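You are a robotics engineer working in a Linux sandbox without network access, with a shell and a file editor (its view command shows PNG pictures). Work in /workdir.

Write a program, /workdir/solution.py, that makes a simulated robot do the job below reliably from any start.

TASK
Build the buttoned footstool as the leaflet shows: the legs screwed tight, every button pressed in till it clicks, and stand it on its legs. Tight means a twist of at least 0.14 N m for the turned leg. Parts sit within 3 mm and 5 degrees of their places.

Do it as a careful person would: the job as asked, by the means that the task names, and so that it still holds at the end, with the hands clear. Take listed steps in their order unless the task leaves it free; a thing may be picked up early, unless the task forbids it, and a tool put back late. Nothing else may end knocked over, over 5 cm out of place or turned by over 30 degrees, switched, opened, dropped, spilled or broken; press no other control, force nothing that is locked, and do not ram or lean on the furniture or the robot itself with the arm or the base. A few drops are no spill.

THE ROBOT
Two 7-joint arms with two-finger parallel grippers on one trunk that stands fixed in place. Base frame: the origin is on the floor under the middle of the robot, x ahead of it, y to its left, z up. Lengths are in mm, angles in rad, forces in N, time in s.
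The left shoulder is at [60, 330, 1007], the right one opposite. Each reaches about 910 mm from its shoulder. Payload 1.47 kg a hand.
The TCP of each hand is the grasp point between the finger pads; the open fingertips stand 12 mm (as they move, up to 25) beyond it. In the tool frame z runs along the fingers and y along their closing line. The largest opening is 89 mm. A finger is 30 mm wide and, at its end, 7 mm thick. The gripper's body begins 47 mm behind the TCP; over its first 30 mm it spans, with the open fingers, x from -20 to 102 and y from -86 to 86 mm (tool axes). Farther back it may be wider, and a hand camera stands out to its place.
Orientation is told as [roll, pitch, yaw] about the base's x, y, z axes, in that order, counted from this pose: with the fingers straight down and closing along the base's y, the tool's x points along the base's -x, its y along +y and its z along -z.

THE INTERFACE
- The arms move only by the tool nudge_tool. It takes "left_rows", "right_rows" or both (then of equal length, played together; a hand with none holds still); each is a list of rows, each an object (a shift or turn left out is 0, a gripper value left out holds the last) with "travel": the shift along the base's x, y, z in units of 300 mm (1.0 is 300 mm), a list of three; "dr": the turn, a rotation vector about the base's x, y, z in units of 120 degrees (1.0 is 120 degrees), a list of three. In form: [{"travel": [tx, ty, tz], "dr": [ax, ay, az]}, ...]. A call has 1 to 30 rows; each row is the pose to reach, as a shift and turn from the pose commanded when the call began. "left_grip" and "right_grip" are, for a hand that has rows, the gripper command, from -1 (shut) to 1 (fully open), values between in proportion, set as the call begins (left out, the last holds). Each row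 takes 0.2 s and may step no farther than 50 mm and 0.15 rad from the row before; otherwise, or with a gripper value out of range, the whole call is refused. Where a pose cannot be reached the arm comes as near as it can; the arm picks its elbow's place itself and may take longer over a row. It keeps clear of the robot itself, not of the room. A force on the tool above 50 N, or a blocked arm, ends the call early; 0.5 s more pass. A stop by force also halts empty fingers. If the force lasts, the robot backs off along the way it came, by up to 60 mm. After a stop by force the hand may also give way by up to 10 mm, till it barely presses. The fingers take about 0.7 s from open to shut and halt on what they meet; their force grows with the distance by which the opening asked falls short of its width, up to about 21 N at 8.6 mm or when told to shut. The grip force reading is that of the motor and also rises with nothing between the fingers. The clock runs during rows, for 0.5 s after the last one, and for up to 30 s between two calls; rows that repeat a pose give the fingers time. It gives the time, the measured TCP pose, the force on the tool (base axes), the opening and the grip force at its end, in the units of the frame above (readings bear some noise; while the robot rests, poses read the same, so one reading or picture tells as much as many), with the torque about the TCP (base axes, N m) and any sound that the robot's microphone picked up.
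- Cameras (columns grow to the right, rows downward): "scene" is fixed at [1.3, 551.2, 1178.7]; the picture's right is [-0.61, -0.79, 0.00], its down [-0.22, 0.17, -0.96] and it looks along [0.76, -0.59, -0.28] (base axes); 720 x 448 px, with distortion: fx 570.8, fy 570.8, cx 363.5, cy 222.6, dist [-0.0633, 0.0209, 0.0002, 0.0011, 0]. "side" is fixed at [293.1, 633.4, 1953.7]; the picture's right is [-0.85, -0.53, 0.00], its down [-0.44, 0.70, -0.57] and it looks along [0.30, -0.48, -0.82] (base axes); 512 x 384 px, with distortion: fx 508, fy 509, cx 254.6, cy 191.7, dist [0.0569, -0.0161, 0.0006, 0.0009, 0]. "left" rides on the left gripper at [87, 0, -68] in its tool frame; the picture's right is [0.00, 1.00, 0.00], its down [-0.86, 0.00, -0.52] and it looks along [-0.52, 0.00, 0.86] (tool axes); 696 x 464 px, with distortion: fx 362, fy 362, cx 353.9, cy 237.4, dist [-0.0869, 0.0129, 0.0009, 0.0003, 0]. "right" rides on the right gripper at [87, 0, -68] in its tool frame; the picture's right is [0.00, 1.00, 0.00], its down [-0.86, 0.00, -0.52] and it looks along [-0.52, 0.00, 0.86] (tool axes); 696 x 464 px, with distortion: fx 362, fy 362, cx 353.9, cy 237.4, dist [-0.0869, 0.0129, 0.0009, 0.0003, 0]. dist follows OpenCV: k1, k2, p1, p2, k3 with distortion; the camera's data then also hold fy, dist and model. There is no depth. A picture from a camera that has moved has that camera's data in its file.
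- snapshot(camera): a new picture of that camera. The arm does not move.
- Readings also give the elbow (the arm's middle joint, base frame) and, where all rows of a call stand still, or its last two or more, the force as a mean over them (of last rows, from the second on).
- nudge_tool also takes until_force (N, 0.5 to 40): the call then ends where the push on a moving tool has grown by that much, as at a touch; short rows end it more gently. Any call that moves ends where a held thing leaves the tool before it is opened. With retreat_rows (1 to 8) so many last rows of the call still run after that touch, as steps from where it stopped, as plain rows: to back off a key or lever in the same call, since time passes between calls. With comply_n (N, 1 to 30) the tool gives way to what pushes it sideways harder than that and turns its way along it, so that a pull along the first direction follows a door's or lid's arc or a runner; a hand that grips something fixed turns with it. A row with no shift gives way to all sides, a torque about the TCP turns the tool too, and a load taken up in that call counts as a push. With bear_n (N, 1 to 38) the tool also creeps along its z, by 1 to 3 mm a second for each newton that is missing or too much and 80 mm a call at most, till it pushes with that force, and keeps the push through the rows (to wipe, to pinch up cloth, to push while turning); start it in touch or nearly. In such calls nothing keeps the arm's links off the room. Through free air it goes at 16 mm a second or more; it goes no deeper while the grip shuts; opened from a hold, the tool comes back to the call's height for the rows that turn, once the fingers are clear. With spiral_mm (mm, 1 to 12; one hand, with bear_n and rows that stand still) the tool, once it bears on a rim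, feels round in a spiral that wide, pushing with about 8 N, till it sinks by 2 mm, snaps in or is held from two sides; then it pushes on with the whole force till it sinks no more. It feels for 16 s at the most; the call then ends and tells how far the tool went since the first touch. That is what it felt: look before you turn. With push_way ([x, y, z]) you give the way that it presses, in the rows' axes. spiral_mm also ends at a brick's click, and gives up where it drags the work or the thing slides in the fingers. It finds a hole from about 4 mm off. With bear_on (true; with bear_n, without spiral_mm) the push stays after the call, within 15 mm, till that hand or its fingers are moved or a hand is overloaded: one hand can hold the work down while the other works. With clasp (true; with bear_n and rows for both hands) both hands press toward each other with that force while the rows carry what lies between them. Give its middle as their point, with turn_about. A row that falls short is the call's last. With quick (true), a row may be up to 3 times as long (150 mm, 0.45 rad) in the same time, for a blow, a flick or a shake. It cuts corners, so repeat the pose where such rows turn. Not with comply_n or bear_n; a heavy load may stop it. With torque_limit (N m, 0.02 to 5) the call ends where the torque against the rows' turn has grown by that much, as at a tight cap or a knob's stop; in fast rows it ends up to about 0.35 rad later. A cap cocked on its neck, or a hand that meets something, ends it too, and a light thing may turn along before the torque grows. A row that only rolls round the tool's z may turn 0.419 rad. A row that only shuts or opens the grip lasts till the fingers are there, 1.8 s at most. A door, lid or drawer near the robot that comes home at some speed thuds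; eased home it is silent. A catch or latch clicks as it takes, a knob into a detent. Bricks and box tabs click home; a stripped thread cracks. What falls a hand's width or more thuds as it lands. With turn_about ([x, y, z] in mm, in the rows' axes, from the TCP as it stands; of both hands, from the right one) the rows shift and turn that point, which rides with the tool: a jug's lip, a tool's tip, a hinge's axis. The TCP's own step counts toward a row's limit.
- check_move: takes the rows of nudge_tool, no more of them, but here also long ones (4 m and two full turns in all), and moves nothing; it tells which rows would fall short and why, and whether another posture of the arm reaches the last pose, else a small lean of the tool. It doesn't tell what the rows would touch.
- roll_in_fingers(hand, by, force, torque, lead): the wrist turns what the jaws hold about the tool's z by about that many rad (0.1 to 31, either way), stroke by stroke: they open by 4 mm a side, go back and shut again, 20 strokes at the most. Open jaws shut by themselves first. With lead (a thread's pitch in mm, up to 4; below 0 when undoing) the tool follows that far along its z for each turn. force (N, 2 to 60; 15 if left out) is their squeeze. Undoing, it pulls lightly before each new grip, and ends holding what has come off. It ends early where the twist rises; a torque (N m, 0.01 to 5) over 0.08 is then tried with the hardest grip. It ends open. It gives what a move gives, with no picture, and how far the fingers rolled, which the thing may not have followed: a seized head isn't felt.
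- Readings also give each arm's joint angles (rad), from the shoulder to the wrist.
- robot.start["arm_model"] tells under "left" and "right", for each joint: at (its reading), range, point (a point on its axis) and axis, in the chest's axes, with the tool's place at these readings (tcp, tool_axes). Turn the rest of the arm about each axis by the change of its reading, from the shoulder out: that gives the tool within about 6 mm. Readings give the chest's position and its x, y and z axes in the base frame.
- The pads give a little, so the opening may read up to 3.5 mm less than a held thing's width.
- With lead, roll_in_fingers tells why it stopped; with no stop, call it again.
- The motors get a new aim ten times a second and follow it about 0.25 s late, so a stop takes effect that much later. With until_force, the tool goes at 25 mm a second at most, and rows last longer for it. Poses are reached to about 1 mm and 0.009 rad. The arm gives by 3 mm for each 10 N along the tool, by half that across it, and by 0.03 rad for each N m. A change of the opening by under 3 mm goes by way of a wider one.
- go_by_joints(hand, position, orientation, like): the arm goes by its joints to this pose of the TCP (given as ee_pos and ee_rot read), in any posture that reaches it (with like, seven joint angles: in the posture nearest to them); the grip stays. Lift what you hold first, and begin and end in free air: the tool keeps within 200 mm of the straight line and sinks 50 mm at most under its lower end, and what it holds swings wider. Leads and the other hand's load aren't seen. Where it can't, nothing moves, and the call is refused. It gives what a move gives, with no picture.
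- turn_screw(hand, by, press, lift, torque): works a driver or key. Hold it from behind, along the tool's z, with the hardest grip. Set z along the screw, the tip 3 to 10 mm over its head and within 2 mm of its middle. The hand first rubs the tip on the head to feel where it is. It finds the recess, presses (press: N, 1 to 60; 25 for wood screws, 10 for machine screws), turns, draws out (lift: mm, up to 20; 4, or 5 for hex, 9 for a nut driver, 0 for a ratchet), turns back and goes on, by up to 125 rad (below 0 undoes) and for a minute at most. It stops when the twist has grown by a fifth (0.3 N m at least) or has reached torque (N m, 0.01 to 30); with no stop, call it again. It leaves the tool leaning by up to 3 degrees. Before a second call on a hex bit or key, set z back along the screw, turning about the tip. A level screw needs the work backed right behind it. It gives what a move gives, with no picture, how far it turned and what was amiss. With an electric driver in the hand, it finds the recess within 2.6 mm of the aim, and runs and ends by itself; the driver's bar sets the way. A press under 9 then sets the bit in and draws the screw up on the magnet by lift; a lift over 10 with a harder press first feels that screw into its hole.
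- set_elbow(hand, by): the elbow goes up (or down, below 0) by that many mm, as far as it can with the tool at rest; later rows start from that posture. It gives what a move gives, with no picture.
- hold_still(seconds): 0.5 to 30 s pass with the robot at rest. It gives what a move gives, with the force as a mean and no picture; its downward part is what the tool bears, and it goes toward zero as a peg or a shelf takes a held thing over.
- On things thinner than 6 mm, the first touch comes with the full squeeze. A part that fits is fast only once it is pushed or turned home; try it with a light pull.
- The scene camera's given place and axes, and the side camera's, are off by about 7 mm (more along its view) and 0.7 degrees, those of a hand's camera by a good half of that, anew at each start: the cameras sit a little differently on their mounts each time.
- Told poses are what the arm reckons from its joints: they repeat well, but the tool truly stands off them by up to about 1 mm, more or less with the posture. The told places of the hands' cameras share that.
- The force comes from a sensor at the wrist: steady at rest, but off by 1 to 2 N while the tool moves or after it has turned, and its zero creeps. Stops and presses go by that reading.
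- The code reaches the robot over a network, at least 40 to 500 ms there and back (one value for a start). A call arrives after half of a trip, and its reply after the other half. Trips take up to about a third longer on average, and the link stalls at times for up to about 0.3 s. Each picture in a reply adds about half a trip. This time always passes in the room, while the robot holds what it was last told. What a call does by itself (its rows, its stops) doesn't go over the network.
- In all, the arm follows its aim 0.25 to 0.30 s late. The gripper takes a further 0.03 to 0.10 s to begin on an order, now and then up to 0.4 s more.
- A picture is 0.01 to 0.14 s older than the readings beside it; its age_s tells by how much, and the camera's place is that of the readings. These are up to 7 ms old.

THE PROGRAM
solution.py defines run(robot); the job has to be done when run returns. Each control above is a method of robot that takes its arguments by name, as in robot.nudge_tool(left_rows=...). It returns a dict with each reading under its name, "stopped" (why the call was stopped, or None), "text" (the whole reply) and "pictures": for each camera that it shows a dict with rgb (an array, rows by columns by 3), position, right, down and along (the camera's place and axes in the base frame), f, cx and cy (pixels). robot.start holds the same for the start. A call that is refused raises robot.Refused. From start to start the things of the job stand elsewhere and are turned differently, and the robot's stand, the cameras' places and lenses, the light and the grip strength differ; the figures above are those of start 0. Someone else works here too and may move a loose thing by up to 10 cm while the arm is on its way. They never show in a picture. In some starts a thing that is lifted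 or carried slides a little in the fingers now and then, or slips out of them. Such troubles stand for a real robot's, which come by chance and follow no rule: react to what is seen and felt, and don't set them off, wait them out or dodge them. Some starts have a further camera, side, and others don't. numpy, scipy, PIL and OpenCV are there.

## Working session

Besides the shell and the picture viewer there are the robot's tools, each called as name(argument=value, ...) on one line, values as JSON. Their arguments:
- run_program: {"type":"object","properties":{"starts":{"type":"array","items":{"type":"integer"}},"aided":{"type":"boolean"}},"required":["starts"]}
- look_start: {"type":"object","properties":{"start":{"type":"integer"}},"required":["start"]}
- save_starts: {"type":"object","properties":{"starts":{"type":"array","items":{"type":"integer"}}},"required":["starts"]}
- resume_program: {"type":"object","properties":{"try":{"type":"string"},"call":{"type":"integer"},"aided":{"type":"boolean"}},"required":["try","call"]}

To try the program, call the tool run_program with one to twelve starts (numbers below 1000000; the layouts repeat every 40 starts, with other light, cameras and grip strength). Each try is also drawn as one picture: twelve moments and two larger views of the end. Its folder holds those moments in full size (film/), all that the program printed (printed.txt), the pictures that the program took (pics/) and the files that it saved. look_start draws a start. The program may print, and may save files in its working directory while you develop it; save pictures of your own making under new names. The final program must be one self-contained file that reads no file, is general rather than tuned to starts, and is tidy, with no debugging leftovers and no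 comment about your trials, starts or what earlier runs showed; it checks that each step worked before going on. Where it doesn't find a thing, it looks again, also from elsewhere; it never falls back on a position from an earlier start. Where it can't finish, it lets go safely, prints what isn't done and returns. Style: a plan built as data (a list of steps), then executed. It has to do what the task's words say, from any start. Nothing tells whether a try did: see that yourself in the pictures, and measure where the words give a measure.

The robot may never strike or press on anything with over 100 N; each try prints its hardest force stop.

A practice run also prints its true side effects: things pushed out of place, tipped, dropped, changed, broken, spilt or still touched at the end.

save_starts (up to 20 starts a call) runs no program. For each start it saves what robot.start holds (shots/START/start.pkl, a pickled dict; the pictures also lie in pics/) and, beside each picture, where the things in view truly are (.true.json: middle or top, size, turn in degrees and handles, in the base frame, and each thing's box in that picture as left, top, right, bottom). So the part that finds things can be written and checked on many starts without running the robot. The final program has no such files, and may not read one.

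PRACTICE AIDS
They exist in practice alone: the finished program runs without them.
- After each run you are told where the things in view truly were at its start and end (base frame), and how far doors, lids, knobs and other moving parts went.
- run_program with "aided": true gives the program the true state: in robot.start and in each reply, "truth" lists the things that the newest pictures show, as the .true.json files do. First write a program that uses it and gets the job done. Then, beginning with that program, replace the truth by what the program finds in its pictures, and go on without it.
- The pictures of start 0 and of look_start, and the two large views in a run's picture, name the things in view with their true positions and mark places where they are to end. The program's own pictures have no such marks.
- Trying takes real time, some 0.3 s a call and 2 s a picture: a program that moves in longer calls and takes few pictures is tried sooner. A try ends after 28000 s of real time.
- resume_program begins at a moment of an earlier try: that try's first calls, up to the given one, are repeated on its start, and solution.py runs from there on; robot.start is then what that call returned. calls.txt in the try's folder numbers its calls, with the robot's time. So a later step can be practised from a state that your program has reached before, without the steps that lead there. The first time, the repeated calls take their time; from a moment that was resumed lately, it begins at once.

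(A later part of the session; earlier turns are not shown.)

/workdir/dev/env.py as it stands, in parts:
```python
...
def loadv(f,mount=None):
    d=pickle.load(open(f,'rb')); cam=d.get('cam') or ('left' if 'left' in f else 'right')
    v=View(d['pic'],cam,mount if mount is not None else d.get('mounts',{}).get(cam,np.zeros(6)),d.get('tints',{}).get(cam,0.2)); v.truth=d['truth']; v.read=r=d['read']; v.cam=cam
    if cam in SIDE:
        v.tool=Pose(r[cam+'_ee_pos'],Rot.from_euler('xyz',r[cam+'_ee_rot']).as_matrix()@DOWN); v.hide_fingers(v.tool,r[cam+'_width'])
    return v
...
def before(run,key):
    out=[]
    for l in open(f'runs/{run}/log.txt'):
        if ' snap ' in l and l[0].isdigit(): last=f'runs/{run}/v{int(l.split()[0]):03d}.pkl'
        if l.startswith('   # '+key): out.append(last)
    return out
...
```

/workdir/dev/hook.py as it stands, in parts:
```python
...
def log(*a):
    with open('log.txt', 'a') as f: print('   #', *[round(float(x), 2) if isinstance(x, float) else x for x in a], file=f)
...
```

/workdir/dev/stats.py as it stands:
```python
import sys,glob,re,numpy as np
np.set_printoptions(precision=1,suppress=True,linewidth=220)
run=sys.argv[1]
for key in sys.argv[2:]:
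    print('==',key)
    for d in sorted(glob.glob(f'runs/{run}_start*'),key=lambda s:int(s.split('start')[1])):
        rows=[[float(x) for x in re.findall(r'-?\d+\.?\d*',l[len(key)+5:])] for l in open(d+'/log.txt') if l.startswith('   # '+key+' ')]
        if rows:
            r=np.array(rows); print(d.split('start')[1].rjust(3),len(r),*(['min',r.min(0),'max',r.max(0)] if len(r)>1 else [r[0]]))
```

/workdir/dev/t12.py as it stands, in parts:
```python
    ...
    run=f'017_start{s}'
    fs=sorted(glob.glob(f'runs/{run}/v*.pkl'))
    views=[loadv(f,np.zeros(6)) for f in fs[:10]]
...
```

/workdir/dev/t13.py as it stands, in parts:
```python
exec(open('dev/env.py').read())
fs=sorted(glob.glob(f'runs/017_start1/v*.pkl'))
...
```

run_program(starts=[0,1,2,5,9,13,14,15,16,17,18,19], aided=true)

```text
start 0: the program ran to its end; ended at 608 s after 305 calls; force stops 0; side effects: none; picture: runs/020_start0/film.png
truly, at the start (base frame, mm): footstool frame middle [742.0, 25.0, 789.0], turned -91.0 degrees; stool pad middle [755.0, 285.0, 799.0], turned -1.0 degrees; turned leg middle [658.0, -259.0, 824.0], turned -91.0 degrees; turned leg middle [659.0, -184.0, 824.0], turned -91.0 degrees; turned leg middle [743.0, -260.0, 824.0], turned -91.0 degrees; turned leg middle [744.0, -185.0, 824.0], turned -91.0 degrees; covered button middle [582.0, 194.0, 794.0], turned -91.0 degrees; covered button middle [581.0, 138.0, 794.0], turned -91.0 degrees; covered button middle [581.0, 82.0, 794.0], turned -91.0 degrees; covered button middle [580.0, 26.0, 794.0], turned -91.0 degrees; covered button middle [579.0, -30.0, 794.0], turned -91.0 degrees; covered button middle [578.0, -86.0, 794.0], turned -91.0 degrees; covered button middle [578.0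, -142.0, 794.0], turned -91.0 degrees
truly, at the end (base frame, mm): footstool frame middle [729.0, 2.0, 789.0], turned 89.0 degrees; stool pad middle [755.0, 285.0, 799.0], turned -1.0 degrees; turned leg middle [658.0, -259.0, 824.0], turned -91.0 degrees; turned leg middle [790.0, -100.0, 847.0], turned 11.0 degrees; turned leg middle [668.0, 105.0, 847.0], turned -61.0 degrees; turned leg middle [792.0, 104.0, 847.0], turned 100.0 degrees; covered button middle [582.0, 194.0, 794.0], turned -91.0 degrees; covered button middle [581.0, 138.0, 794.0], turned -91.0 degrees; covered button middle [581.0, 82.0, 794.0], turned -91.0 degrees; covered button middle [580.0, 26.0, 794.0], turned -91.0 degrees; covered button middle [579.0, -30.0, 794.0], turned -91.0 degrees; covered button middle [579.0, -86.0, 794.0], turned -91.0 degrees; covered button middle [578.0, -142.0, 794.0], turned -91.0 degrees
Trouble with 'screw the third leg tight': the leg does not stand where it should
Trouble with 'set the fourth leg in': the right hand cannot reach [791. 103. 957.]
Trouble with 'set the fourth leg in': the right hand cannot reach [791. 103. 957.]
Trouble with 'set the fourth leg in': the right hand cannot reach [791. 103. 957.]
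Trouble with 'set the fourth leg in': the right hand cannot reach [791. 103. 957.]
Not done: set the fourth leg in; screw the fourth leg tight; stand the stool on its legs; lay the pad in; set the middle left button in; press the middle left button in; set the middle button in; press the middle button in; set the middle right button in; press the middle right button in; set the far left button in; press the far left button in; set the far right button in; press the far right button in; set the near left button in; press the near left button in; set the near right button in; press the near right button in; look the stool over

start 1: the program ran to its end; ended at 740 s after 392 calls; force stops 0; side effects: none; picture: runs/020_start1/film.png
truly, at the start (base frame, mm): footstool frame middle [742.0, 8.0, 789.0], turned -90.0 degrees; stool pad middle [751.0, 268.0, 799.0], turned 0.0 degrees; turned leg middle [663.0, -277.0, 824.0], turned -90.0 degrees; turned leg middle [662.0, -202.0, 824.0], turned -90.0 degrees; turned leg middle [748.0, -277.0, 824.0], turned -90.0 degrees; turned leg middle [747.0, -202.0, 824.0], turned -90.0 degrees; covered button middle [580.0, 175.0, 794.0], turned -90.0 degrees; covered button middle [580.0, 119.0, 794.0], turned -90.0 degrees; covered button middle [580.0, 63.0, 794.0], turned -90.0 degrees; covered button middle [580.0, 7.0, 794.0], turned -90.0 degrees; covered button middle [580.0, -49.0, 794.0], turned -90.0 degrees; covered button middle [581.0, -105.0, 794.0], turned -90.0 degrees; covered button middle [581.0, -161.0, 794.0], turned -90.0 degrees
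truly, at the end (base frame, mm): footstool frame middle [713.0, -29.0, 879.0], turned 89.0 degrees; stool pad middle [712.0, -29.0, 903.0], turned -91.0 degrees; turned leg middle [774.0, -132.0, 821.0], turned -110.0 degrees; turned leg middle [650.0, -130.0, 821.0], turned 165.0 degrees; turned leg middle [776.0, 72.0, 821.0], turned -125.0 degrees; turned leg middle [652.0, 74.0, 821.0], turned 75.0 degrees; covered button middle [714.0, 47.0, 906.0], turned -78.0 degrees; covered button middle [713.0, -29.0, 906.0], turned -85.0 degrees; covered button middle [712.0, -105.0, 906.0], turned -90.0 degrees; covered button middle [756.0, 8.0, 906.0], turned -83.0 degrees; covered button middle [755.0, -68.0, 906.0], turned -89.0 degrees; covered button middle [670.0, 9.0, 906.0], turned -81.0 degrees; covered button middle [669.0, -67.0, 906.0], turned -88.0 degrees
The footstool is built and stands on its legs.

start 2: the program ran to its end; ended at 421 s after 217 calls; force stops 0; side effects: none; picture: runs/020_start2/film.png
truly, at the start (base frame, mm): footstool frame middle [723.0, -15.0, 789.0], turned -89.0 degrees; stool pad middle [729.0, 245.0, 799.0], turned 1.0 degrees; turned leg middle [648.0, -302.0, 824.0], turned -89.0 degrees; turned leg middle [647.0, -227.0, 824.0], turned -89.0 degrees; turned leg middle [733.0, -300.0, 824.0], turned -89.0 degrees; turned leg middle [732.0, -225.0, 824.0], turned -89.0 degrees; covered button middle [559.0, 149.0, 794.0], turned -89.0 degrees; covered button middle [560.0, 93.0, 794.0], turned -89.0 degrees; covered button middle [561.0, 37.0, 794.0], turned -89.0 degrees; covered button middle [561.0, -19.0, 794.0], turned -89.0 degrees; covered button middle [562.0, -75.0, 794.0],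 turned -89.0 degrees; covered button middle [563.0, -131.0, 794.0], turned -89.0 degrees; covered button middle [564.0, -187.0, 794.0], turned -89.0 degrees
truly, at the end (base frame, mm): footstool frame middle [710.0, 4.0, 789.0], turned 90.0 degrees; stool pad middle [729.0, 245.0, 799.0], turned 1.0 degrees; turned leg middle [648.0, -302.0, 824.0], turned -89.0 degrees; turned leg middle [772.0, -98.0, 847.0], turned 16.0 degrees; turned leg middle [647.0, -168.0, 785.0], turned 63.0 degrees; turned leg middle [772.0, 106.0, 847.0], turned 99.0 degrees; covered button middle [559.0, 149.0, 794.0], turned -89.0 degrees; covered button middle [560.0, 93.0, 794.0], turned -89.0 degrees; covered button middle [561.0, 37.0, 794.0], turned -89.0 degrees; covered button middle [562.0, -19.0, 794.0], turned -89.0 degrees; covered button middle [562.0, -75.0, 794.0], turned -89.0 degrees; covered button middle [563.0, -131.0, 794.0], turned -89.0 degrees; covered button middle [564.0, -187.0, 794.0], turned -89.0 degrees; grey job board middle [703.0, -16.0, 779.0], turned -89.0 degrees
Trouble with 'set the third leg in': stopped in row 12 (right hand): the held thing left the tool; the commanded pose is now the measured one
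Trouble with 'set the third leg in': the right hand cannot reach [772. 106. 957.]
Trouble with 'set the third leg in': the right hand cannot reach [772. 106. 957.]
Trouble with 'set the third leg in': the right hand cannot reach [772. 106. 957.]
Not done: set the third leg in; screw the third leg tight; set the fourth leg in; screw the fourth leg tight; stand the stool on its legs; lay the pad in; set the middle left button in; press the middle left button in; set the middle button in; press the middle button in; set the middle right button in; press the middle right button in; set the far left button in; press the far left button in; set the far right button in; press the far right button in; set the near left button in; press the near left button in; set the near right button in; press the near right button in; look the stool over

start 5: the program ran to its end; ended at 778 s after 408 calls; force stops 0; side effects: none; picture: runs/020_start5/film.png
truly, at the start (base frame, mm): footstool frame middle [738.0, -13.0, 789.0], turned -87.0 degrees; stool pad middle [736.0, 247.0, 799.0], turned 3.0 degrees; turned leg middle [670.0, -301.0, 824.0], turned -87.0 degrees; turned leg middle [667.0, -226.0, 824.0], turned -87.0 degrees; turned leg middle [755.0, -297.0, 824.0], turned -87.0 degrees; turned leg middle [752.0, -222.0, 824.0], turned -87.0 degrees; covered button middle [569.0, 147.0, 794.0], turned -87.0 degrees; covered button middle [571.0, 91.0, 794.0], turned -87.0 degrees; covered button middle [574.0, 35.0, 794.0], turned -87.0 degrees; covered button middle [576.0, -21.0, 794.0], turned -87.0 degrees; covered button middle [579.0, -77.0, 794.0], turned -87.0 degrees; covered button middle [581.0, -133.0, 794.0], turned -87.0 degrees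; covered button middle [584.0, -189.0, 794.0], turned -87.0 degrees; grey job board middle [718.0, -14.0, 779.0], turned -87.0 degrees
truly, at the end (base frame, mm): footstool frame middle [709.0, -50.0, 879.0], turned 92.0 degrees; stool pad middle [708.0, -50.0, 903.0], turned -88.0 degrees; turned leg middle [774.0, -149.0, 821.0], turned -106.0 degrees; turned leg middle [651.0, -154.0, 821.0], turned 162.0 degrees; turned leg middle [767.0, 54.0, 821.0], turned -125.0 degrees; turned leg middle [643.0, 50.0, 821.0], turned 81.0 degrees; covered button middle [706.0, 26.0, 906.0], turned -75.0 degrees; covered button middle [709.0, -49.0, 907.0], turned -76.0 degrees; covered button middle [574.0, 35.0, 794.0], turned -87.0 degrees; covered button middle [577.0, -21.0, 794.0], turned -88.0 degrees; covered button middle [579.0, -77.0, 794.0], turned -88.0 degrees; covered button middle [582.0, -133.0, 794.0], turned -88.0 degrees; covered button middle [584.0, -189.0, 794.0], turned -88.0 degrees; grey job board middle [718.0, -14.0, 779.0], turned -87.0 degrees
Trouble with 'set the middle button in': the button does not stand in its eyelet
Trouble with 'set the middle button in': the eyelet is not where it was
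Trouble with 'set the middle button in': the eyelet is not where it was
Trouble with 'set the middle button in': the eyelet is not where it was
Not done: set the middle button in; press the middle button in; set the middle right button in; press the middle right button in; set the far left button in; press the far left button in; set the far right button in; press the far right button in; set the near left button in; press the near left button in; set the near right button in; press the near right button in; look the stool over

start 9: the program ran to its end; ended at 877 s after 392 calls; force stops 0; side effects: none; picture: runs/020_start9/film.png
truly, at the start (base frame, mm): footstool frame middle [730.0, 24.0, 789.0], turned -88.0 degrees; stool pad middle [731.0, 284.0, 799.0], turned 2.0 degrees; turned leg middle [660.0, -264.0, 824.0], turned -88.0 degrees; turned leg middle [658.0, -189.0, 824.0], turned -88.0 degrees; turned leg middle [745.0, -261.0, 824.0], turned -88.0 degrees; turned leg middle [743.0, -186.0, 824.0], turned -88.0 degrees; covered button middle [563.0, 185.0, 794.0], turned -88.0 degrees; covered button middle [565.0, 129.0, 794.0], turned -88.0 degrees; covered button middle [567.0, 73.0, 794.0], turned -88.0 degrees; covered button middle [569.0, 17.0, 794.0], turned -88.0 degrees; covered button middle [571.0, -39.0, 794.0], turned -88.0 degrees; covered button middle [573.0, -95.0, 794.0], turned -88.0 degrees; covered button middle [575.0, -151.0, 794.0], turned -88.0 degrees
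truly, at the end (base frame, mm): footstool frame middle [701.0, -13.0, 879.0], turned 90.0 degrees; stool pad middle [701.0, -12.0, 903.0], turned -90.0 degrees; turned leg middle [764.0, -115.0, 821.0], turned -49.0 degrees; turned leg middle [640.0, -115.0, 821.0], turned 168.0 degrees; turned leg middle [762.0, 89.0, 821.0], turned -121.0 degrees; turned leg middle [638.0, 89.0, 821.0], turned 79.0 degrees; covered button middle [701.0, 63.0, 906.0], turned -63.0 degrees; covered button middle [701.0, -13.0, 906.0], turned -80.0 degrees; covered button middle [702.0, -89.0, 906.0], turned -87.0 degrees; covered button middle [744.0, 25.0, 906.0], turned -82.0 degrees; covered button middle [744.0, -51.0, 906.0], turned -85.0 degrees; covered button middle [658.0, 25.0, 906.0], turned -74.0 degrees; covered button middle [658.0, -51.0, 906.0], turned -81.0 degrees
The footstool is built and stands on its legs.

start 13: the program ran to its end; ended at 421 s after 217 calls; force stops 0; side effects: none; picture: runs/020_start13/film.png
truly, at the start (base frame, mm): footstool frame middle [744.0, 12.0, 789.0], turned -91.0 degrees; stool pad middle [759.0, 271.0, 799.0], turned -1.0 degrees; turned leg middle [659.0, -272.0, 824.0], turned -91.0 degrees; turned leg middle [660.0, -197.0, 824.0], turned -91.0 degrees; turned leg middle [744.0, -273.0, 824.0], turned -91.0 degrees; turned leg middle [745.0, -199.0, 824.0], turned -91.0 degrees; covered button middle [585.0, 182.0, 794.0], turned -91.0 degrees; covered button middle [584.0, 126.0, 794.0], turned -91.0 degrees; covered button middle [583.0, 70.0, 794.0], turned -91.0 degrees; covered button middle [582.0, 14.0, 794.0], turned -91.0 degrees; covered button middle [581.0, -42.0, 794.0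], turned -91.0 degrees; covered button middle [580.0, -98.0, 794.0], turned -91.0 degrees; covered button middle [579.0, -154.0, 794.0], turned -91.0 degrees; grey job board middle [724.0, 12.0, 779.0], turned -91.0 degrees
truly, at the end (base frame, mm): footstool frame middle [732.0, 2.0, 789.0], turned 89.0 degrees; stool pad middle [759.0, 271.0, 799.0], turned -1.0 degrees; turned leg middle [659.0, -272.0, 824.0], turned -91.0 degrees; turned leg middle [792.0, -101.0, 847.0], turned 10.0 degrees; turned leg middle [671.0, -200.0, 803.0], turned -120.0 degrees; turned leg middle [796.0, 103.0, 847.0], turned 99.0 degrees; covered button middle [585.0, 182.0, 794.0], turned -91.0 degrees; covered button middle [584.0, 126.0, 794.0], turned -91.0 degrees; covered button middle [583.0, 70.0, 794.0], turned -91.0 degrees; covered button middle [582.0, 14.0, 794.0], turned -91.0 degrees; covered button middle [581.0, -42.0, 794.0], turned -91.0 degrees; covered button middle [580.0, -98.0, 794.0], turned -91.0 degrees; covered button middle [580.0, -154.0, 794.0], turned -91.0 degrees
Trouble with 'set the third leg in': stopped in row 8 (right hand): the held thing left the tool; the commanded pose is now the measured one
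Trouble with 'set the third leg in': the right hand cannot reach [795. 103. 957.]
Trouble with 'set the third leg in': the right hand cannot reach [796. 103. 957.]
Trouble with 'set the third leg in': the right hand cannot reach [795. 104. 957.]
Not done: set the third leg in; screw the third leg tight; set the fourth leg in; screw the fourth leg tight; stand the stool on its legs; lay the pad in; set the middle left button in; press the middle left button in; set the middle button in; press the middle button in; set the middle right button in; press the middle right button in; set the far left button in; press the far left button in; set the far right button in; press the far right button in; set the near left button in; press the near left button in; set the near right button in; press the near right button in; look the stool over

start 14: the program ran to its end; ended at 819 s after 392 calls; force stops 0; side effects: none; picture: runs/020_start14/film.png
truly, at the start (base frame, mm): footstool frame middle [735.0, -1.0, 789.0], turned -90.0 degrees; stool pad middle [745.0, 259.0, 799.0], turned 0.0 degrees; turned leg middle [654.0, -285.0, 824.0], turned -90.0 degrees; turned leg middle [654.0, -210.0, 824.0], turned -90.0 degrees; turned leg middle [739.0, -286.0, 824.0], turned -90.0 degrees; turned leg middle [739.0, -211.0, 824.0], turned -90.0 degrees; covered button middle [573.0, 167.0, 794.0], turned -90.0 degrees; covered button middle [573.0, 111.0, 794.0], turned -90.0 degrees; covered button middle [573.0, 55.0, 794.0], turned -90.0 degrees; covered button middle [573.0, -1.0, 794.0], turned -90.0 degrees; covered button middle [573.0, -57.0, 794.0], turned -90.0 degrees; covered button middle [573.0, -113.0, 794.0], turned -90.0 degrees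; covered button middle [573.0, -169.0, 794.0], turned -90.0 degrees
truly, at the end (base frame, mm): footstool frame middle [706.0, -36.0, 879.0], turned 88.0 degrees; stool pad middle [706.0, -35.0, 903.0], turned -92.0 degrees; turned leg middle [765.0, -140.0, 821.0], turned -108.0 degrees; turned leg middle [641.0, -137.0, 821.0], turned 166.0 degrees; turned leg middle [771.0, 64.0, 821.0], turned -126.0 degrees; turned leg middle [647.0, 67.0, 821.0], turned 78.0 degrees; covered button middle [708.0, 40.0, 906.0], turned -79.0 degrees; covered button middle [706.0, -36.0, 906.0], turned -85.0 degrees; covered button middle [704.0, -112.0, 906.0], turned -88.0 degrees; covered button middle [750.0, 0.0, 906.0], turned -81.0 degrees; covered button middle [748.0, -76.0, 906.0], turned -90.0 degrees; covered button middle [664.0, 3.0, 906.0], turned -79.0 degrees; covered button middle [662.0, -73.0, 906.0], turned -86.0 degrees; grey job board middle [715.0, -1.0, 779.0], turned -90.0 degrees
The footstool is built and stands on its legs.

start 15: the program ran to its end; ended at 931 s after 411 calls; force stops 0; side effects: none; picture: runs/020_start15/film.png
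truly, at the start (base frame, mm): footstool frame middle [746.0, -34.0, 789.0], turned -93.0 degrees; stool pad middle [770.0, 225.0, 799.0], turned -3.0 degrees; turned leg middle [651.0, -314.0, 824.0], turned -93.0 degrees; turned leg middle [655.0, -239.0, 824.0], turned -93.0 degrees; turned leg middle [736.0, -319.0, 824.0], turned -93.0 degrees; turned leg middle [740.0, -244.0, 824.0], turned -93.0 degrees; covered button middle [594.0, 142.0, 794.0], turned -93.0 degrees; covered button middle [591.0, 86.0, 794.0], turned -93.0 degrees; covered button middle [588.0, 30.0, 794.0], turned -93.0 degrees; covered button middle [585.0, -26.0, 794.0], turned -93.0 degrees; covered button middle [582.0, -82.0, 794.0], turned -93.0 degrees; covered button middle [579.0, -138.0, 794.0], turned -93.0 degrees; covered button middle [576.0, -194.0, 794.0], turned -93.0 degrees; grey job board middle [726.0, -33.0, 779.0], turned -93.0 degrees
truly, at the end (base frame, mm): footstool frame middle [714.0, -68.0, 879.0], turned 87.0 degrees; stool pad middle [713.0, -68.0, 903.0], turned -93.0 degrees; turned leg middle [769.0, -174.0, 821.0], turned -110.0 degrees; turned leg middle [646.0, -167.0, 821.0], turned 161.0 degrees; turned leg middle [781.0, 30.0, 821.0], turned -127.0 degrees; turned leg middle [658.0, 37.0, 821.0], turned 77.0 degrees; covered button middle [718.0, 7.0, 906.0], turned -81.0 degrees; covered button middle [714.0, -68.0, 906.0], turned -85.0 degrees; covered button middle [709.0, -144.0, 906.0], turned -92.0 degrees; covered button middle [759.0, -33.0, 906.0], turned -85.0 degrees; covered button middle [754.0, -109.0, 906.0], turned -92.0 degrees; covered button middle [673.0, -28.0, 906.0], turned -83.0 degrees; covered button middle [668.0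, -104.0, 906.0], turned -89.0 degrees; grey job board middle [726.0, -33.0, 779.0], turned -93.0 degrees
The footstool is built and stands on its legs.

start 16: the program ran to its end; ended at 862 s after 392 calls; force stops 0; side effects: none; picture: runs/020_start16/film.png
truly, at the start (base frame, mm): footstool frame middle [750.0, 9.0, 789.0], turned -91.0 degrees; stool pad middle [765.0, 268.0, 799.0], turned -1.0 degrees; turned leg middle [665.0, -275.0, 824.0], turned -91.0 degrees; turned leg middle [666.0, -200.0, 824.0], turned -91.0 degrees; turned leg middle [750.0, -276.0, 824.0], turned -91.0 degrees; turned leg middle [751.0, -201.0, 824.0], turned -91.0 degrees; covered button middle [591.0, 179.0, 794.0], turned -91.0 degrees; covered button middle [590.0, 123.0, 794.0], turned -91.0 degrees; covered button middle [589.0, 67.0, 794.0], turned -91.0 degrees; covered button middle [588.0, 11.0, 794.0], turned -91.0 degrees; covered button middle [587.0, -45.0, 794.0], turned -91.0 degrees; covered button middle [586.0, -101.0, 794.0], turned -91.0 degrees; covered button middle [585.0, -157.0, 794.0], turned -91.0 degrees; grey job board middle [730.0, 9.0, 779.0], turned -91.0 degrees
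truly, at the end (base frame, mm): footstool frame middle [718.0, -28.0, 879.0], turned 87.0 degrees; stool pad middle [717.0, -29.0, 903.0], turned -93.0 degrees; turned leg middle [776.0, -133.0, 821.0], turned -110.0 degrees; turned leg middle [652.0, -127.0, 821.0], turned 164.0 degrees; turned leg middle [785.0, 71.0, 821.0], turned -126.0 degrees; turned leg middle [661.0, 77.0, 821.0], turned 73.0 degrees; covered button middle [722.0, 48.0, 906.0], turned -74.0 degrees; covered button middle [718.0, -28.0, 906.0], turned -82.0 degrees; covered button middle [715.0, -104.0, 906.0], turned -89.0 degrees; covered button middle [763.0, 8.0, 906.0], turned -75.0 degrees; covered button middle [759.0, -68.0, 906.0], turned -90.0 degrees; covered button middle [677.0, 12.0, 906.0], turned -74.0 degrees; covered button middle [674.0, -64.0, 906.0], turned -85.0 degrees
The footstool is built and stands on its legs.

start 17: the program ran to its end; ended at 751 s after 392 calls; force stops 0; side effects: none; picture: runs/020_start17/film.png
truly, at the start (base frame, mm): footstool frame middle [736.0, -23.0, 789.0], turned -93.0 degrees; stool pad middle [758.0, 236.0, 799.0], turned -3.0 degrees; turned leg middle [644.0, -304.0, 824.0], turned -93.0 degrees; turned leg middle [647.0, -229.0, 824.0], turned -93.0 degrees; turned leg middle [729.0, -308.0, 824.0], turned -93.0 degrees; turned leg middle [732.0, -233.0, 824.0], turned -93.0 degrees; covered button middle [582.0, 151.0, 794.0], turned -93.0 degrees; covered button middle [580.0, 95.0, 794.0], turned -93.0 degrees; covered button middle [577.0, 39.0, 794.0], turned -93.0 degrees; covered button middle [575.0, -16.0, 794.0], turned -93.0 degrees; covered button middle [572.0, -72.0, 794.0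], turned -93.0 degrees; covered button middle [570.0, -128.0, 794.0], turned -93.0 degrees; covered button middle [567.0, -184.0, 794.0], turned -93.0 degrees; grey job board middle [716.0, -22.0, 779.0], turned -93.0 degrees
truly, at the end (base frame, mm): footstool frame middle [704.0, -60.0, 879.0], turned 87.0 degrees; stool pad middle [703.0, -60.0, 903.0], turned -93.0 degrees; turned leg middle [760.0, -165.0, 821.0], turned -114.0 degrees; turned leg middle [636.0, -158.0, 821.0], turned 160.0 degrees; turned leg middle [772.0, 38.0, 821.0], turned -129.0 degrees; turned leg middle [648.0, 46.0, 821.0], turned 72.0 degrees; covered button middle [708.0, 16.0, 906.0], turned -81.0 degrees; covered button middle [704.0, -60.0, 906.0], turned -85.0 degrees; covered button middle [699.0, -136.0, 906.0], turned -95.0 degrees; covered button middle [749.0, -24.0, 906.0], turned -84.0 degrees; covered button middle [744.0, -100.0, 906.0], turned -91.0 degrees; covered button middle [663.0, -19.0, 906.0], turned -83.0 degrees; covered button middle [659.0, -95.0, 906.0], turned -86.0 degrees; grey job board middle [717.0, -22.0, 779.0], turned -93.0 degrees
The footstool is built and stands on its legs.

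start 18: the program ran to its end; ended at 652 s after 384 calls; force stops 0; side effects: none; picture: runs/020_start18/film.png
truly, at the start (base frame, mm): footstool frame middle [752.0, -14.0, 789.0], turned -90.0 degrees; stool pad middle [763.0, 246.0, 799.0], turned 0.0 degrees; turned leg middle [670.0, -299.0, 824.0], turned -90.0 degrees; turned leg middle [671.0, -224.0, 824.0], turned -90.0 degrees; turned leg middle [755.0, -299.0, 824.0], turned -90.0 degrees; turned leg middle [756.0, -224.0, 824.0], turned -90.0 degrees; covered button middle [591.0, 154.0, 794.0], turned -90.0 degrees; covered button middle [591.0, 98.0, 794.0], turned -90.0 degrees; covered button middle [591.0, 42.0, 794.0], turned -90.0 degrees; covered button middle [590.0, -14.0, 794.0], turned -90.0 degrees; covered button middle [590.0, -70.0, 794.0], turned -90.0 degrees; covered button middle [590.0, -126.0, 794.0], turned -90.0 degrees; covered button middle [589.0, -182.0, 794.0], turned -90.0 degrees; grey job board middle [732.0, -14.0, 779.0], turned -90.0 degrees
truly, at the end (base frame, mm): footstool frame middle [780.0, 2.0, 789.0], turned -1.0 degrees; stool pad middle [763.0, 246.0, 799.0], turned 0.0 degrees; turned leg middle [670.0, -299.0, 824.0], turned -90.0 degrees; turned leg middle [690.0, -78.0, 825.0], turned -86.0 degrees; turned leg middle [755.0, -299.0, 824.0], turned -90.0 degrees; turned leg middle [881.0, -62.0, 847.0], turned 11.0 degrees; covered button middle [591.0, 154.0, 794.0], turned -90.0 degrees; covered button middle [591.0, 98.0, 794.0], turned -90.0 degrees; covered button middle [591.0, 42.0, 794.0], turned -90.0 degrees; covered button middle [590.0, -14.0, 794.0], turned -90.0 degrees; covered button middle [590.0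, -70.0, 794.0], turned -90.0 degrees; covered button middle [590.0, -126.0, 794.0], turned -90.0 degrees; covered button middle [589.0, -182.0, 794.0], turned -90.0 degrees; grey job board middle [732.0, -14.0, 779.0], turned -90.0 degrees
Trouble with 'set the second leg in': the stud did not find its socket
Trouble with 'set the second leg in': the stud did not find its socket
Trouble with 'set the second leg in': the stud did not find its socket
Trouble with 'screw the second leg tight': the leg does not stand where it should
Trouble with 'screw the second leg tight': the leg does not stand where it should
Trouble with 'screw the second leg tight': the leg does not stand where it should
Trouble with 'screw the second leg tight': the leg does not stand where it should
Not done: screw the second leg tight; slide the frame another quarter round; set the third leg in; screw the third leg tight; set the fourth leg in; screw the fourth leg tight; stand the stool on its legs; lay the pad in; set the middle left button in; press the middle left button in; set the middle button in; press the middle button in; set the middle right button in; press the middle right button in; set the far left button in; press the far left button in; set the far right button in; press the far right button in; set the near left button in; press the near left button in; set the near right button in; press the near right button in; look the stool over

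start 19: the program ran to its end; ended at 924 s after 513 calls; force stops 0; side effects: none; picture: runs/020_start19/film.png
truly, at the start (base frame, mm): footstool frame middle [729.0, -6.0, 789.0], turned -88.0 degrees; stool pad middle [730.0, 255.0, 799.0], turned 2.0 degrees; turned leg middle [660.0, -293.0, 824.0], turned -88.0 degrees; turned leg middle [657.0, -218.0, 824.0], turned -88.0 degrees; turned leg middle [745.0, -290.0, 824.0], turned -88.0 degrees; turned leg middle [742.0, -215.0, 824.0], turned -88.0 degrees; covered button middle [562.0, 156.0, 794.0], turned -88.0 degrees; covered button middle [564.0, 100.0, 794.0], turned -88.0 degrees; covered button middle [566.0, 44.0, 794.0], turned -88.0 degrees; covered button middle [568.0, -12.0, 794.0], turned -88.0 degrees; covered button middle [570.0, -68.0, 794.0], turned -88.0 degrees; covered button middle [572.0, -124.0, 794.0], turned -88.0 degrees; covered button middle [574.0, -180.0, 794.0], turned -88.0 degrees; grey job board middle [709.0, -6.0, 779.0], turned -88.0 degrees
truly, at the end (base frame, mm): footstool frame middle [703.0, -44.0, 879.0], turned 90.0 degrees; stool pad middle [626.0, 250.0, 797.0], turned -17.0 degrees; turned leg middle [765.0, -146.0, 821.0], turned -106.0 degrees; turned leg middle [641.0, -147.0, 821.0], turned 162.0 degrees; turned leg middle [764.0, 58.0, 821.0], turned -123.0 degrees; turned leg middle [640.0, 57.0, 821.0], turned 79.0 degrees; covered button middle [562.0, 155.0, 794.0], turned -88.0 degrees; covered button middle [564.0, 100.0, 794.0], turned -88.0 degrees; covered button middle [566.0, 44.0, 794.0], turned -88.0 degrees; covered button middle [568.0, -12.0, 794.0], turned -88.0 degrees; covered button middle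 [570.0, -68.0, 794.0], turned -88.0 degrees; covered button middle [572.0, -124.0, 794.0], turned -88.0 degrees; covered button middle [574.0, -180.0, 794.0], turned -88.0 degrees; grey job board middle [709.0, -6.0, 779.0], turned -88.0 degrees
Trouble with 'set the second leg in': the frame was not found
Trouble with 'set the second leg in': the stud did not find its socket
Trouble with 'set the second leg in': the stud did not find its socket
Trouble with 'lay the pad in': stopped in row 11 (left hand): the held thing left the tool; the commanded pose is now the measured one
Trouble with 'lay the pad in': no finger fits under the pad
Trouble with 'lay the pad in': no finger fits under the pad
Trouble with 'lay the pad in': no finger fits under the pad
Not done: lay the pad in; set the middle left button in; press the middle left button in; set the middle button in; press the middle button in; set the middle right button in; press the middle right button in; set the far left button in; press the far left button in; set the far right button in; press the far right button in; set the near left button in; press the near left button in; set the near right button in; press the near right button in; look the stool over
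```

```bash
cd /workdir
cat > dev/lg.sh <<'EOF'
#!/bin/bash
# lg.sh RUN from to
awk "/$2/,/$3/" runs/$1/log.txt | sed -E 's/ T \[[^]]*\]//; s/ q \[[^]]*\] ey -?[0-9]+//; s/\.0([,)])/\1/g; s/  +/ /g' | cut -c1-140
EOF
chmod +x dev/lg.sh
dev/lg.sh 020_start0 'STEP 8' 'STEP 9' | grep -E '#|TRUE (foot|turned)|!' | head -40; echo; dev/lg.sh 020_start18 'STEP 4' 'TROUBLE' | head -64
```

```text
 # === STEP 8 screw the third leg tight call 172 t 344.4 cpu 9
 TRUE footstool frame (729, 3, 789) 89.0 180 [769, 809.0]
 TRUE turned leg (790, -100, 847) 11.0 180 [794, 899.0]
 TRUE turned leg (668, 105, 852) -61.0 180 [799, 904.0]
 TRUE turned leg (792, 104, 847) 100.0 180 [794, 899.0]
 # frame [686.62 40.96 808.24] moved [-42.48 37.78 0. ] [0. 0. 0.12]
 # leg [102.05 61.98 5.29] [0. 0.01 1. ] 0.06
 # TROUBLE Trouble('the leg does not stand where it should') ['go', 'screw_leg', 'see_leg']
 # frame [728.91 3.17 808.24] moved [ 42.29 -37.79 0. ] [ 0. 0. -0.15]
 # stock [728.91 3.17 808.24] [0. 0. 1.] [755.31 285.43 815.59] 3 7
 # frame [729.51 2.23 808.24] moved [ 0.6 -0.94 0. ] [0. 0. 0.18]
 # === STEP 8 screw the third leg tight call 203 t 400.0 cpu 13
 # frame [728.92 2.6 808.24] moved [-0.59 0.37 0. ] [ 0. 0. -0.02]
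 # leg [101.81 61.79 4.54] [-0.01 -0. 1. ] 0.96
 ! fingers rolled: 2.67 | strokes: 3 | stopped: the twist at the wrist rose to the torque asked for
 TRUE footstool frame (729, 2, 789) 89.0 180 [769, 809.0]
 TRUE turned leg (668, 105, 847) -61.0 180 [794, 899.0]
 # frame [728.75 2.39 808.24] moved [-0.17 -0.22 0. ] [0. 0. 0.04]
 # leg [101.57 61.9 0.59] [0. 0. 1.] 0.94
 # === STEP 9 set the fourth leg in call 229 t 469.4 cpu 13

 # === STEP 4 set the second leg in call 79 t 171.9 cpu 8
80 go_by L t 175.0 [470.3, 379.5, 1060.2] F [0.3, 0.3, -0.5] w 31.6 g 0.0
81 go_by R t 176.6 [668.5, -224.1, 955.9] F [0.3, -0.1, -0.1] w 50.4 g 0.0
82 nudge R t 178.0 [668.2, -224.4, 911.7] F [0.1, -0.1, 0.2] w 50.4 g 0.0
83 snap right
84 nudge R t 179.8 [669.4, -224.2, 866.7] F [0, 0.2, 0.0] w 50.4 g 0.1
85 nudge R t 181.6 [669.1, -224.3, 866.4] F [-0.1, 0.1, 0.2] w 26.4 g 28.4
86 nudge R t 183.6 [668.7, -224.5, 929.1] F [-0.1, -0.1, -0.3] w 25.6 g 27.5
87 nudge R t 186.0 [674.7, -59.2, 933.5] F [0.2, -0.4, -0.2] w 25.6 g 28.4
88 snap right
 TRUE turned leg (676, -59, 866) -75.0 179 [814, 919.0]
 # frame [779.68 1.32 808.3 ] moved [-0.04 0. 0. ] [0. 0. 0.05]
 # in hand [ 5.47 -0.87 1.63] [-0.04 -0.02 1. ] 0.53
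89 nudge R t 187.6 [674.7, -60.3, 928.0] F [0.9, 0.8, 19.6] w 25.6 g 28.1
90 nudge R t 189.0 [675.9, -60.2, 927.7] F [0, 0, 0.6] w 25.6 g 27.6
 ! stopped in row 3 (right hand): touch
 # peck [0. 0. 0.] [ 8.22 4.04 24.42]
91 nudge R t 190.2 [670.4, -63.1, 933.3] F [0, 0.2, -0.8] w 25.6 g 28.0
92 snap right
 TRUE turned leg (669, -63, 867) -75.0 177 [814, 920.0]
 # frame [779.54 1.37 808.3 ] moved [-0.14 0.06 0. ] [0. 0. 0.03]
 # in hand [-5.53 0.04 0.44] [ 0.01 -0. 1. ] 0.62
93 nudge R t 191.9 [679.5, -58.5, 926.6] F [2, 0.9, 16.5] w 25.6 g 27.8
94 nudge R t 193.3 [679.7, -57.7, 926.7] F [-0.5, -0.1, 1.0] w 25.2 g 27.9
 ! stopped in row 3 (right hand): touch
 # peck [0. 0. 0.] [ 7.28 4.01 21.37]
95 nudge R t 194.6 [675.1, -61.3, 934.5] F [-0.2, 0.2, -0.7] w 25.2 g 28.4
96 snap right
 TRUE turned leg (668, -64, 870) -75.0 170 [815, 925.0]
 # frame [779.44 1.28 808.3 ] moved [-0.1 -0.09 0. ] [ 0. 0. -0.06]
 # in hand [-0.86 0.74 -1.21] [0.01 0. 1. ] 0.38
97 nudge R t 196.3 [681.3, -58.1, 923.9] F [3, 1.4, 15.4] w 25.2 g 27.9
98 nudge R t 197.7 [682.7, -57.4, 923.4] F [0.2, 0, 0.5] w 25.2 g 27.9
 ! stopped in row 3 (right hand): touch
 # peck [1.4 0. 0. ] [10. 3.6 19.01]
99 nudge R t 199.1 [675.5, -60.2, 934.5] F [-0.2, -0.1, -0.2] w 25.2 g 27.9
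100 snap right
 TRUE turned leg (663, -65, 872) -75.0 163 [815, 928.0]
 # frame [779.45 1.19 808.3 ] moved [ 0.01 -0.1 0. ] [0. 0. 0.01]
 # in hand [-0.31 1.62 -0.34] [0.01 0.01 1. ] 0.43
101 nudge R t 200.8 [679.7, -55.8, 920.3] F [3.4, 1.1, 11.0] w 25.2 g 28.0
102 nudge R t 202.2 [680.7, -54.5, 919.5] F [0.1, -0.1, 0.2] w 25.2 g 27.9
 ! stopped in row 3 (right hand): touch
 # peck [0.7 1.21 0. ] [ 7.93 4.11 15.34]
103 nudge R t 203.4 [675.9, -58.7, 933.9] F [0, 0, -0.5] w 25.2 g 27.8
104 snap right
 TRUE turned leg (658, -67, 874) -74.0 156 [817, 930.0]
 # frame [779.29 1.4 808.3 ] moved [-0.17 0.21 0. ] [0. 0. 0.01]
 # in hand [-1.43 -0.89 -0.36] [0.03 0.01 1. ] 0.35
105 nudge R t 205.1 [678.6, -56, 916.5] F [2.5, 1, 6.8] w 25.2 g 28.4
106 nudge R t 206.5 [680.1, -55.2, 914.9] F [-0.2, -0.1, -0.5] w 25.2 g 27.7
 ! stopped in row 3 (right hand): touch
 # peck [-0.7 1.21 0. ] [ 4.8 3.49 10.65]
107 nudge R t 207.7 [676.8, -58.1, 934.3] F [0, -0.1, -0.6] w 25.2 g 28.0
108 snap right
 TRUE turned leg (655, -67, 877) -74.0 150 [821, 933.0]
 # frame [779.51 1.19 808.3 ] moved [ 0.22 -0.21 0. ] [0. 0. 0.02]
 # in hand [-1.04 -0.43 0.01] [0.04 0.01 1. ] 0.4
109 nudge R t 209.4 [676.7, -58.6, 908.5] F [-0.2, -0.1, -0.6] w 25.2 g 27.9
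110 nudge R t 210.8 [676.5, -58.9, 907.6] F [0, 0, -0.5] w 25.2 g 27.9
 ! stopped in row 3 (right hand): touch
 # peck [-1.4 0. 0. ] [-1.79 -0.52 3.06]
111 nudge R t 212.3 [678.9, -58.2, 935.1] F [0, 0.3, -0.2] w 25.2 g 27.8
112 snap right
```

```bash
cd /workdir && dev/lg.sh 020_start19 'STEP 4' 'STEP 5' | grep -E '# (in hand|peck|TROU|stock)|TRUE (turned)' | cut -c1-90 | head -22; echo ...;  dev/lg.sh 020_start19 'STEP 4' 'STEP 5' | grep -E '# (in hand|peck|TROU|stock)|TRUE (turned)' | cut -c1-90 | tail -5; echo; dev/lg.sh 020_start19 'STEP 12' 'STEP 13' | grep -vE 'go_by|snap' | head -30; echo; dev/lg.sh 020_start5 'STEP 15' 'TROUBLE' | head -28
```

```text
 TRUE turned leg (655, -54, 879) -75.0 180 [826, 932.0]
 # in hand [0.67 0.3 2.63] [0. 0. 1.] 0.7
 # peck [0. 0. 0.] [ 0.33 -0.36 0.09]
 TRUE turned leg (651, -55, 882) -75.0 176 [829, 936.0]
 TRUE turned leg (849, -51, 847) 13.0 180 [794, 899.0]
 # TROUBLE Trouble('the frame was not found') ['go', 'set_leg', 'see_frame']
 TRUE turned leg (616, -96, 1014) 61.0 161 [957, 1070.0]
 TRUE turned leg (669, -11, 1003) -10.0 164 [945, 1060.0]
 TRUE turned leg (656, -23, 1001) -98.0 172 [946, 1057.0]
 TRUE turned leg (687, -210, 1031) -99.0 174 [977, 1086.0]
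 TRUE turned leg (713, -138, 1007) 171.0 152 [949, 1064.0]
 TRUE turned leg (455, -278, 1008) -69.0 161 [952, 1065.0]
 # stock [745.05 7.79 807.35] [0. 0. 1.] [729.55 254.16 813.8 ] 2 7
 TRUE turned leg (640, -60, 881) -75.0 176 [828, 935.0]
 # in hand [-8.46 -0.17 1.35] [0.1 0.05 0.99] 0.8
 # peck [0. 0. 0.] [ 0.54 0.26 -2.52]
 TRUE turned leg (647, -56, 885) -75.0 177 [831, 938.0]
 # in hand [0.64 0.01 1.32] [0.09 0.03 1. ] 0.9
 # peck [0. 0. 0.] [-0.41 0.08 5.07]
 TRUE turned leg (645, -57, 886) -74.0 176 [832, 940.0]
 # in hand [-1.27 0.13 0.08] [0.09 0.05 0.99] 0.93
 # peck [1.4 0. 0. ] [ 1.77 -0.4 -3.94]
...
 # in hand [0.81 0.22 0.12] [-0.06 -0.04 1. ] 0.92
 # peck [-0.7 1.21 0. ] [-1.52 1.62 4.44]
 TRUE turned leg (641, -59, 887) -70.0 174 [833, 941.0]
 # in hand [-0.65 -0. 0.48] [-0.06 -0.03 1. ] 0.86
 # peck [-1.4 0. 0. ] [-2. -1.12 -5.53]

 # === STEP 12 lay the pad in call 410 t 753.7 cpu 21
 # pad [730.19 253.45 815.16] 2.34 [610.19 248.64 779.48]
415 nudge L t 763.5 [628, 249.5, 814.5] F [0.4, 0.1, 0.6] w 79.5 g 0.1
416 nudge L t 766.0 [628.4, 249.4, 808.3] F [-0.4, 0.2, -0.3] w 79.5 g 0.0
 ! stopped in row 9 (left hand): touch
 # board touch [ 0.15 0.02 -0.22]
417 nudge L t 767.8 [640.2, 249.4, 809.2] F [-0.3, 0, -1.0] w 79.5 g 0.0
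418 nudge L t 773.5 [736.4, 253.6, 986.0] F [-0.9, 0, -0.4] w 79.5 g 0.4
419 nudge L t 775.5 [747.8, 254.5, 970.6] F [-0.5, -0.4, -0.5] w 79.5 g 0.3
420 nudge L t 777.0 [740.8, 253.8, 969.5] F [-0.6, 0, -0.7] w 68.0 g 0.5
421 nudge L t 778.5 [735, 254, 967.2] F [-0.1, 0.1, -0.9] w 56.0 g 0.0
422 nudge L t 779.9 [729, 253.1, 965.4] F [-0.2, 0.4, -0.7] w 44.0 g 0.3
423 nudge L t 781.1 [725.6, 252.8, 964.5] F [-0.8, -0.4, 1.5] w 36.1 g 27.7
424 nudge L t 785.0 [725.4, 253.2, 1113.9] F [-0.1, -0.2, -2.2] w 36.7 g 27.7
 TRUE stool pad (782, 261, 989) 1.0 68 [869, 1108.0]
 TRUE covered button (562, 155, 794) -88.0 3 [768, 820.0]
 TRUE covered button (564, 100, 794) -88.0 3 [768, 820.0]
 TRUE covered button (566, 44, 794) -88.0 3 [768, 820.0]
 TRUE covered button (568, -12, 794) -88.0 3 [768, 820.0]
 TRUE covered button (570, -68, 794) -88.0 3 [768, 820.0]
 TRUE covered button (572, -124, 794) -88.0 3 [768, 820.0]
 TRUE covered button (574, -180, 794) -88.0 3 [768, 820.0]
 # frame [702.81 -42.8 857.35] moved [-0.41 0.2 0. ] [ 0. 0. -0.03]
426 nudge L t 788.1 [659.9, 207.5, 1087.4] F [-0.1, -0.2, -1.0] w 0.0 g 22.4
 ! stopped in row 11 (left hand): the held thing left the tool; the commanded pose is now the measured one
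 # TROUBLE Trouble('stopped in row 11 (left hand): the held thing left the tool; the commanded pose is now the measured one') ['go', 'fit_pa
 TRUE footstool frame (703, -44, 879) 90.0 0 [859, 899.0]
 TRUE stool pad (626, 250, 797) -17.0 6 [765, 828.0]
 TRUE turned leg (765, -146, 821) -106.0 0 [769, 874.0]
 TRUE turned leg (641, -147, 821) 162.0 0 [769, 874.0]

 # === STEP 15 set the middle button in call 297 t 612.5 cpu 10
298 go_by R t 614.0 [556.3, 91, 993.5] F [0, -0.4, 0.1] w 38.1 g 0.0
299 nudge R t 615.6 [566.6, 90.2, 860.2] F [-0.1, -0.2, 0.2] w 38.1 g 0.0
300 snap right
 TRUE stool pad (708, -50, 903) -88.0 0 [885, 921.0]
 TRUE covered button (706, 26, 906) -75.0 0 [881, 931.0]
 # head [2.42 1.01 0.03] 1.0
301 nudge R t 617.1 [568.7, 91.3, 828.1] F [0.5, -0.1, 0.0] w 38.1 g 0.1
302 nudge R t 618.7 [568.8, 91.4, 828.3] F [0.1, -0.3, 0.0] w 22.7 g 27.4
303 nudge R t 621.1 [569, 91.4, 1003.7] F [0.2, -0.1, 0.0] w 22.7 g 28.3
304 nudge R t 623.4 [704.7, -50.9, 998.0] F [0.1, -0.1, -0.3] w 22.7 g 28.5
305 snap right
 TRUE covered button (707, -51, 963) -83.0 1 [938, 989.0]
 # stem score 0.92
 # tip [-1.84 0.86 0. ]
 # stem score 0.92
 # eyelet [-0.79 1.79 0. ]
306 nudge R t 624.3 [706.4, -50.4, 985.8] F [0.2, -0.3, -0.1] w 22.7 g 28.0
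307 nudge R t 626.5 [706.3, -50.4, 968.9] F [-0.1, 0.1, -0.1] w 22.7 g 27.9
 # peck [0. 0. 0.] [ 0.26 0.18 -11.32]
308 nudge R t 628.7 [705.5, -51.5, 949.5] F [0.2, -0.1, 2.5] w 22.7 g 27.6
 # in [ -0.44 -0.79 -30.71]
309 nudge R t 629.9 [706.4, -52.2, 948.7] F [1.3, -1.4, 2.5] w 33.9 g 0.0
310 nudge R t 630.9 [705.6, -51.1, 977.5] F [0, -0.1, 0.6] w 33.9 g 0.0
311 snap right
 TRUE covered button (709, -49, 907) -76.0 0 [883, 932.0]
 # loose [3. 2.72 1.66] 0.54
 # TROUBLE Trouble('the button does not stand in its eyelet') ['go', 'set_button']
```

```bash
cd /workdir && for s in 2 13; do dev/lg.sh 020_start$s 'STEP 7' 'stock' | grep -vE 'go_by|snap' | head -14; done; python3 dev/stats.py 020 felt toe laid pressed | cut -c1-110
```

```text
 # === STEP 7 set the third leg in call 131 t 275.2 cpu 8
134 nudge R t 281.0 [730, -299.7, 912.9] F [0.2, -0.2, -0.5] w 50.1 g 0.0
136 nudge R t 282.5 [730.8, -300.5, 868.1] F [0.1, 0.1, -0.1] w 50.1 g 0.0
137 nudge R t 284.2 [730.7, -300.5, 868.0] F [0, 0, 0.0] w 25.6 g 28.5
138 nudge R t 286.1 [730.5, -300.1, 930.8] F [0, -0.1, -0.8] w 25.6 g 28.1
139 nudge R t 289.0 [679, -55.3, 933.9] F [-0.2, 1.8, -0.9] w 0.0 g 22.9
 ! stopped in row 12 (right hand): the held thing left the tool; the commanded pose is now the measured one
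 # TROUBLE Trouble('stopped in row 12 (right hand): the held thing left the tool; the commanded pose is now the measured one') ['go', 'set_l
140 nudge R t 290.6 [680.3, -58.7, 933.8] F [0, -0.3, -0.4] w 38.0 g 0.1
141 nudge R t 291.9 [669.5, -62.5, 977.6] F [-0.3, -0.2, -0.3] w 38.0 g 0.1
142 nudge R t 293.8 [661.1, -63.1, 1019.9] F [-0.3, -0.4, -0.3] w 38.0 g 0.0
 TRUE turned leg (647, -168, 785) 63.0 86 [761, 810.0]
 # frame [709.61 4.58 808.47] moved [-0.38 0.58 0. ] [ 0. 0. -0.12]
 # stock [709.61 4.58 808.47] [0. 0. 1.] [728.59 244.73 816.55] 3 7
 # === STEP 7 set the third leg in call 131 t 275.0 cpu 8
134 nudge R t 280.2 [742.3, -274.1, 911.4] F [-0.2, 0, -0.1] w 49.9 g 0.1
136 nudge R t 281.6 [742.7, -274.1, 866.7] F [0, 0, -0.3] w 49.9 g 0.1
137 nudge R t 283.3 [742.6, -274.1, 866.8] F [-0.2, 0.4, 0.0] w 26.5 g 24.2
138 nudge R t 285.2 [742.5, -274.4, 929.1] F [-0.5, -0.2, -1.4] w 26.5 g 23.9
139 nudge R t 287.3 [717.1, -134.8, 931.7] F [1.5, -1.7, 0.7] w 0.0 g 17.1
 ! stopped in row 8 (right hand): the held thing left the tool; the commanded pose is now the measured one
 # TROUBLE Trouble('stopped in row 8 (right hand): the held thing left the tool; the commanded pose is now the measured one') ['go', 'set_le
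140 nudge R t 289.0 [715, -130, 931.6] F [-0.3, 0.3, 0.2] w 37.8 g 0.0
141 nudge R t 290.3 [703.2, -133.7, 974.0] F [-0.1, 0.3, -0.3] w 37.8 g 0.0
142 nudge R t 291.5 [694.5, -132.7, 1019.3] F [0, -0.1, -0.2] w 37.8 g 0.1
 TRUE turned leg (671, -200, 803) -120.0 82 [775, 830.0]
 TRUE covered button (580, -154, 794) -91.0 2 [768, 819.0]
 # frame [731.92 1.93 808.33] moved [-0.33 -0.12 0. ] [0. 0. 0.08]
== felt
  0 1 [808.1 811. ]
  1 1 [808.5 808.8]
  2 1 [808.4 810. ]
  5 1 [808.1 809.1]
  9 1 [808.4 809.2]
 13 1 [808.3 808.7]
 14 1 [807.5 806.8]
 15 1 [808.2 809.4]
 16 1 [807.9 809.1]
 17 1 [807.8 808.1]
 18 1 [808.2 809.8]
 19 1 [807.3 808.1]
== toe
  1 1 [-9.4 -1.6  2.6 14.1 -0.  -0.2]
  5 1 [-9.5 -1.8  1.6 14.   0.8 -0.2]
  9 1 [-8.5 -2.5  3.7 14.  -0.2 -0.4]
 14 1 [-8.7  1.   2.8 14.5 -0.5  0.4]
 15 1 [-9.  -1.4  3.  14.  -0.9 -0. ]
 16 1 [-9.8 -3.6  3.7 14.  -0.4 -0.6]
 17 1 [-8.9 -2.3  3.  13.9 -0.7 -0.2]
== laid
  1 1 [ 0.7  0.5 -0.4 -0.2  0.1 -0.2]
  5 1 [-0.9 -0.3  1.   0.3 -0.  -0.4]
  9 1 [ 0.9 -0.8 -0.7  0.1 -0.3 -0.5]
 14 1 [ 1.5  0.1  0.1  0.1  0.1 -0. ]
 15 2 min [ 0.5 -0.2 -1.1  0.1 -0.2  0.3] max [ 1.4 -0.2  6.1  3.4 -0.1  0.4]
 16 1 [ 2.7 -2.  -1.   0.2 -0.2 -1. ]
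 17 1 [ 1.5 -0.   0.2  0.1  0.3 -0.5]
== pressed
  1 7 min [-0.6 -0.4  1.5  1. ] max [0.4 0.7 1.8 1. ]
  5 1 [-0.1 -0.1  1.8  1. ]
  9 7 min [-0.4 -0.5  0.8  1. ] max [0.6 0.5 1.2 1. ]
 14 7 min [-0.3 -0.3  2.3  1. ] max [0.3 0.7 2.7 1. ]
 15 7 min [-0.2 -0.4  1.3  1. ] max [0.3 0.4 1.6 1. ]
 16 7 min [-0.2 -0.5  1.8  1. ] max [0.5 0.3 2.2 1. ]
 17 7 min [-0.5 -0.3  1.8  1. ] max [0.5 0.6 2.3 1. ]
```

```bash
cd /workdir
cat > dev/t14.py <<'EOF'
exec(open('dev/env.py').read())
def tourviews(run,k=0):
    last=before(run,'stock')[k]; fs=sorted(glob.glob(f'runs/{run}/v*.pkl')); i=fs.index(last); return [loadv(f) for f in fs[i-9:i+1]]
if __name__=='__main__':
    ims=[tourviews('020_start2')[3],tourviews('020_start13')[3],tourviews('020_start18',-1)[2],tourviews('020_start19',-1)[8]]
    ims=[np.clip(v.rgb[...,::-1]*1.3,0,255).astype(np.uint8) for v in ims]
    cv2.imwrite('my/drops.png',np.vstack([np.hstack(ims[:2]),np.hstack(ims[2:])]))
EOF
python3 dev/t14.py; sed -n '/^def tourviews/,/^if/p' dev/t14.py | head -2 >> dev/env.py
```

```text
(no output)
```

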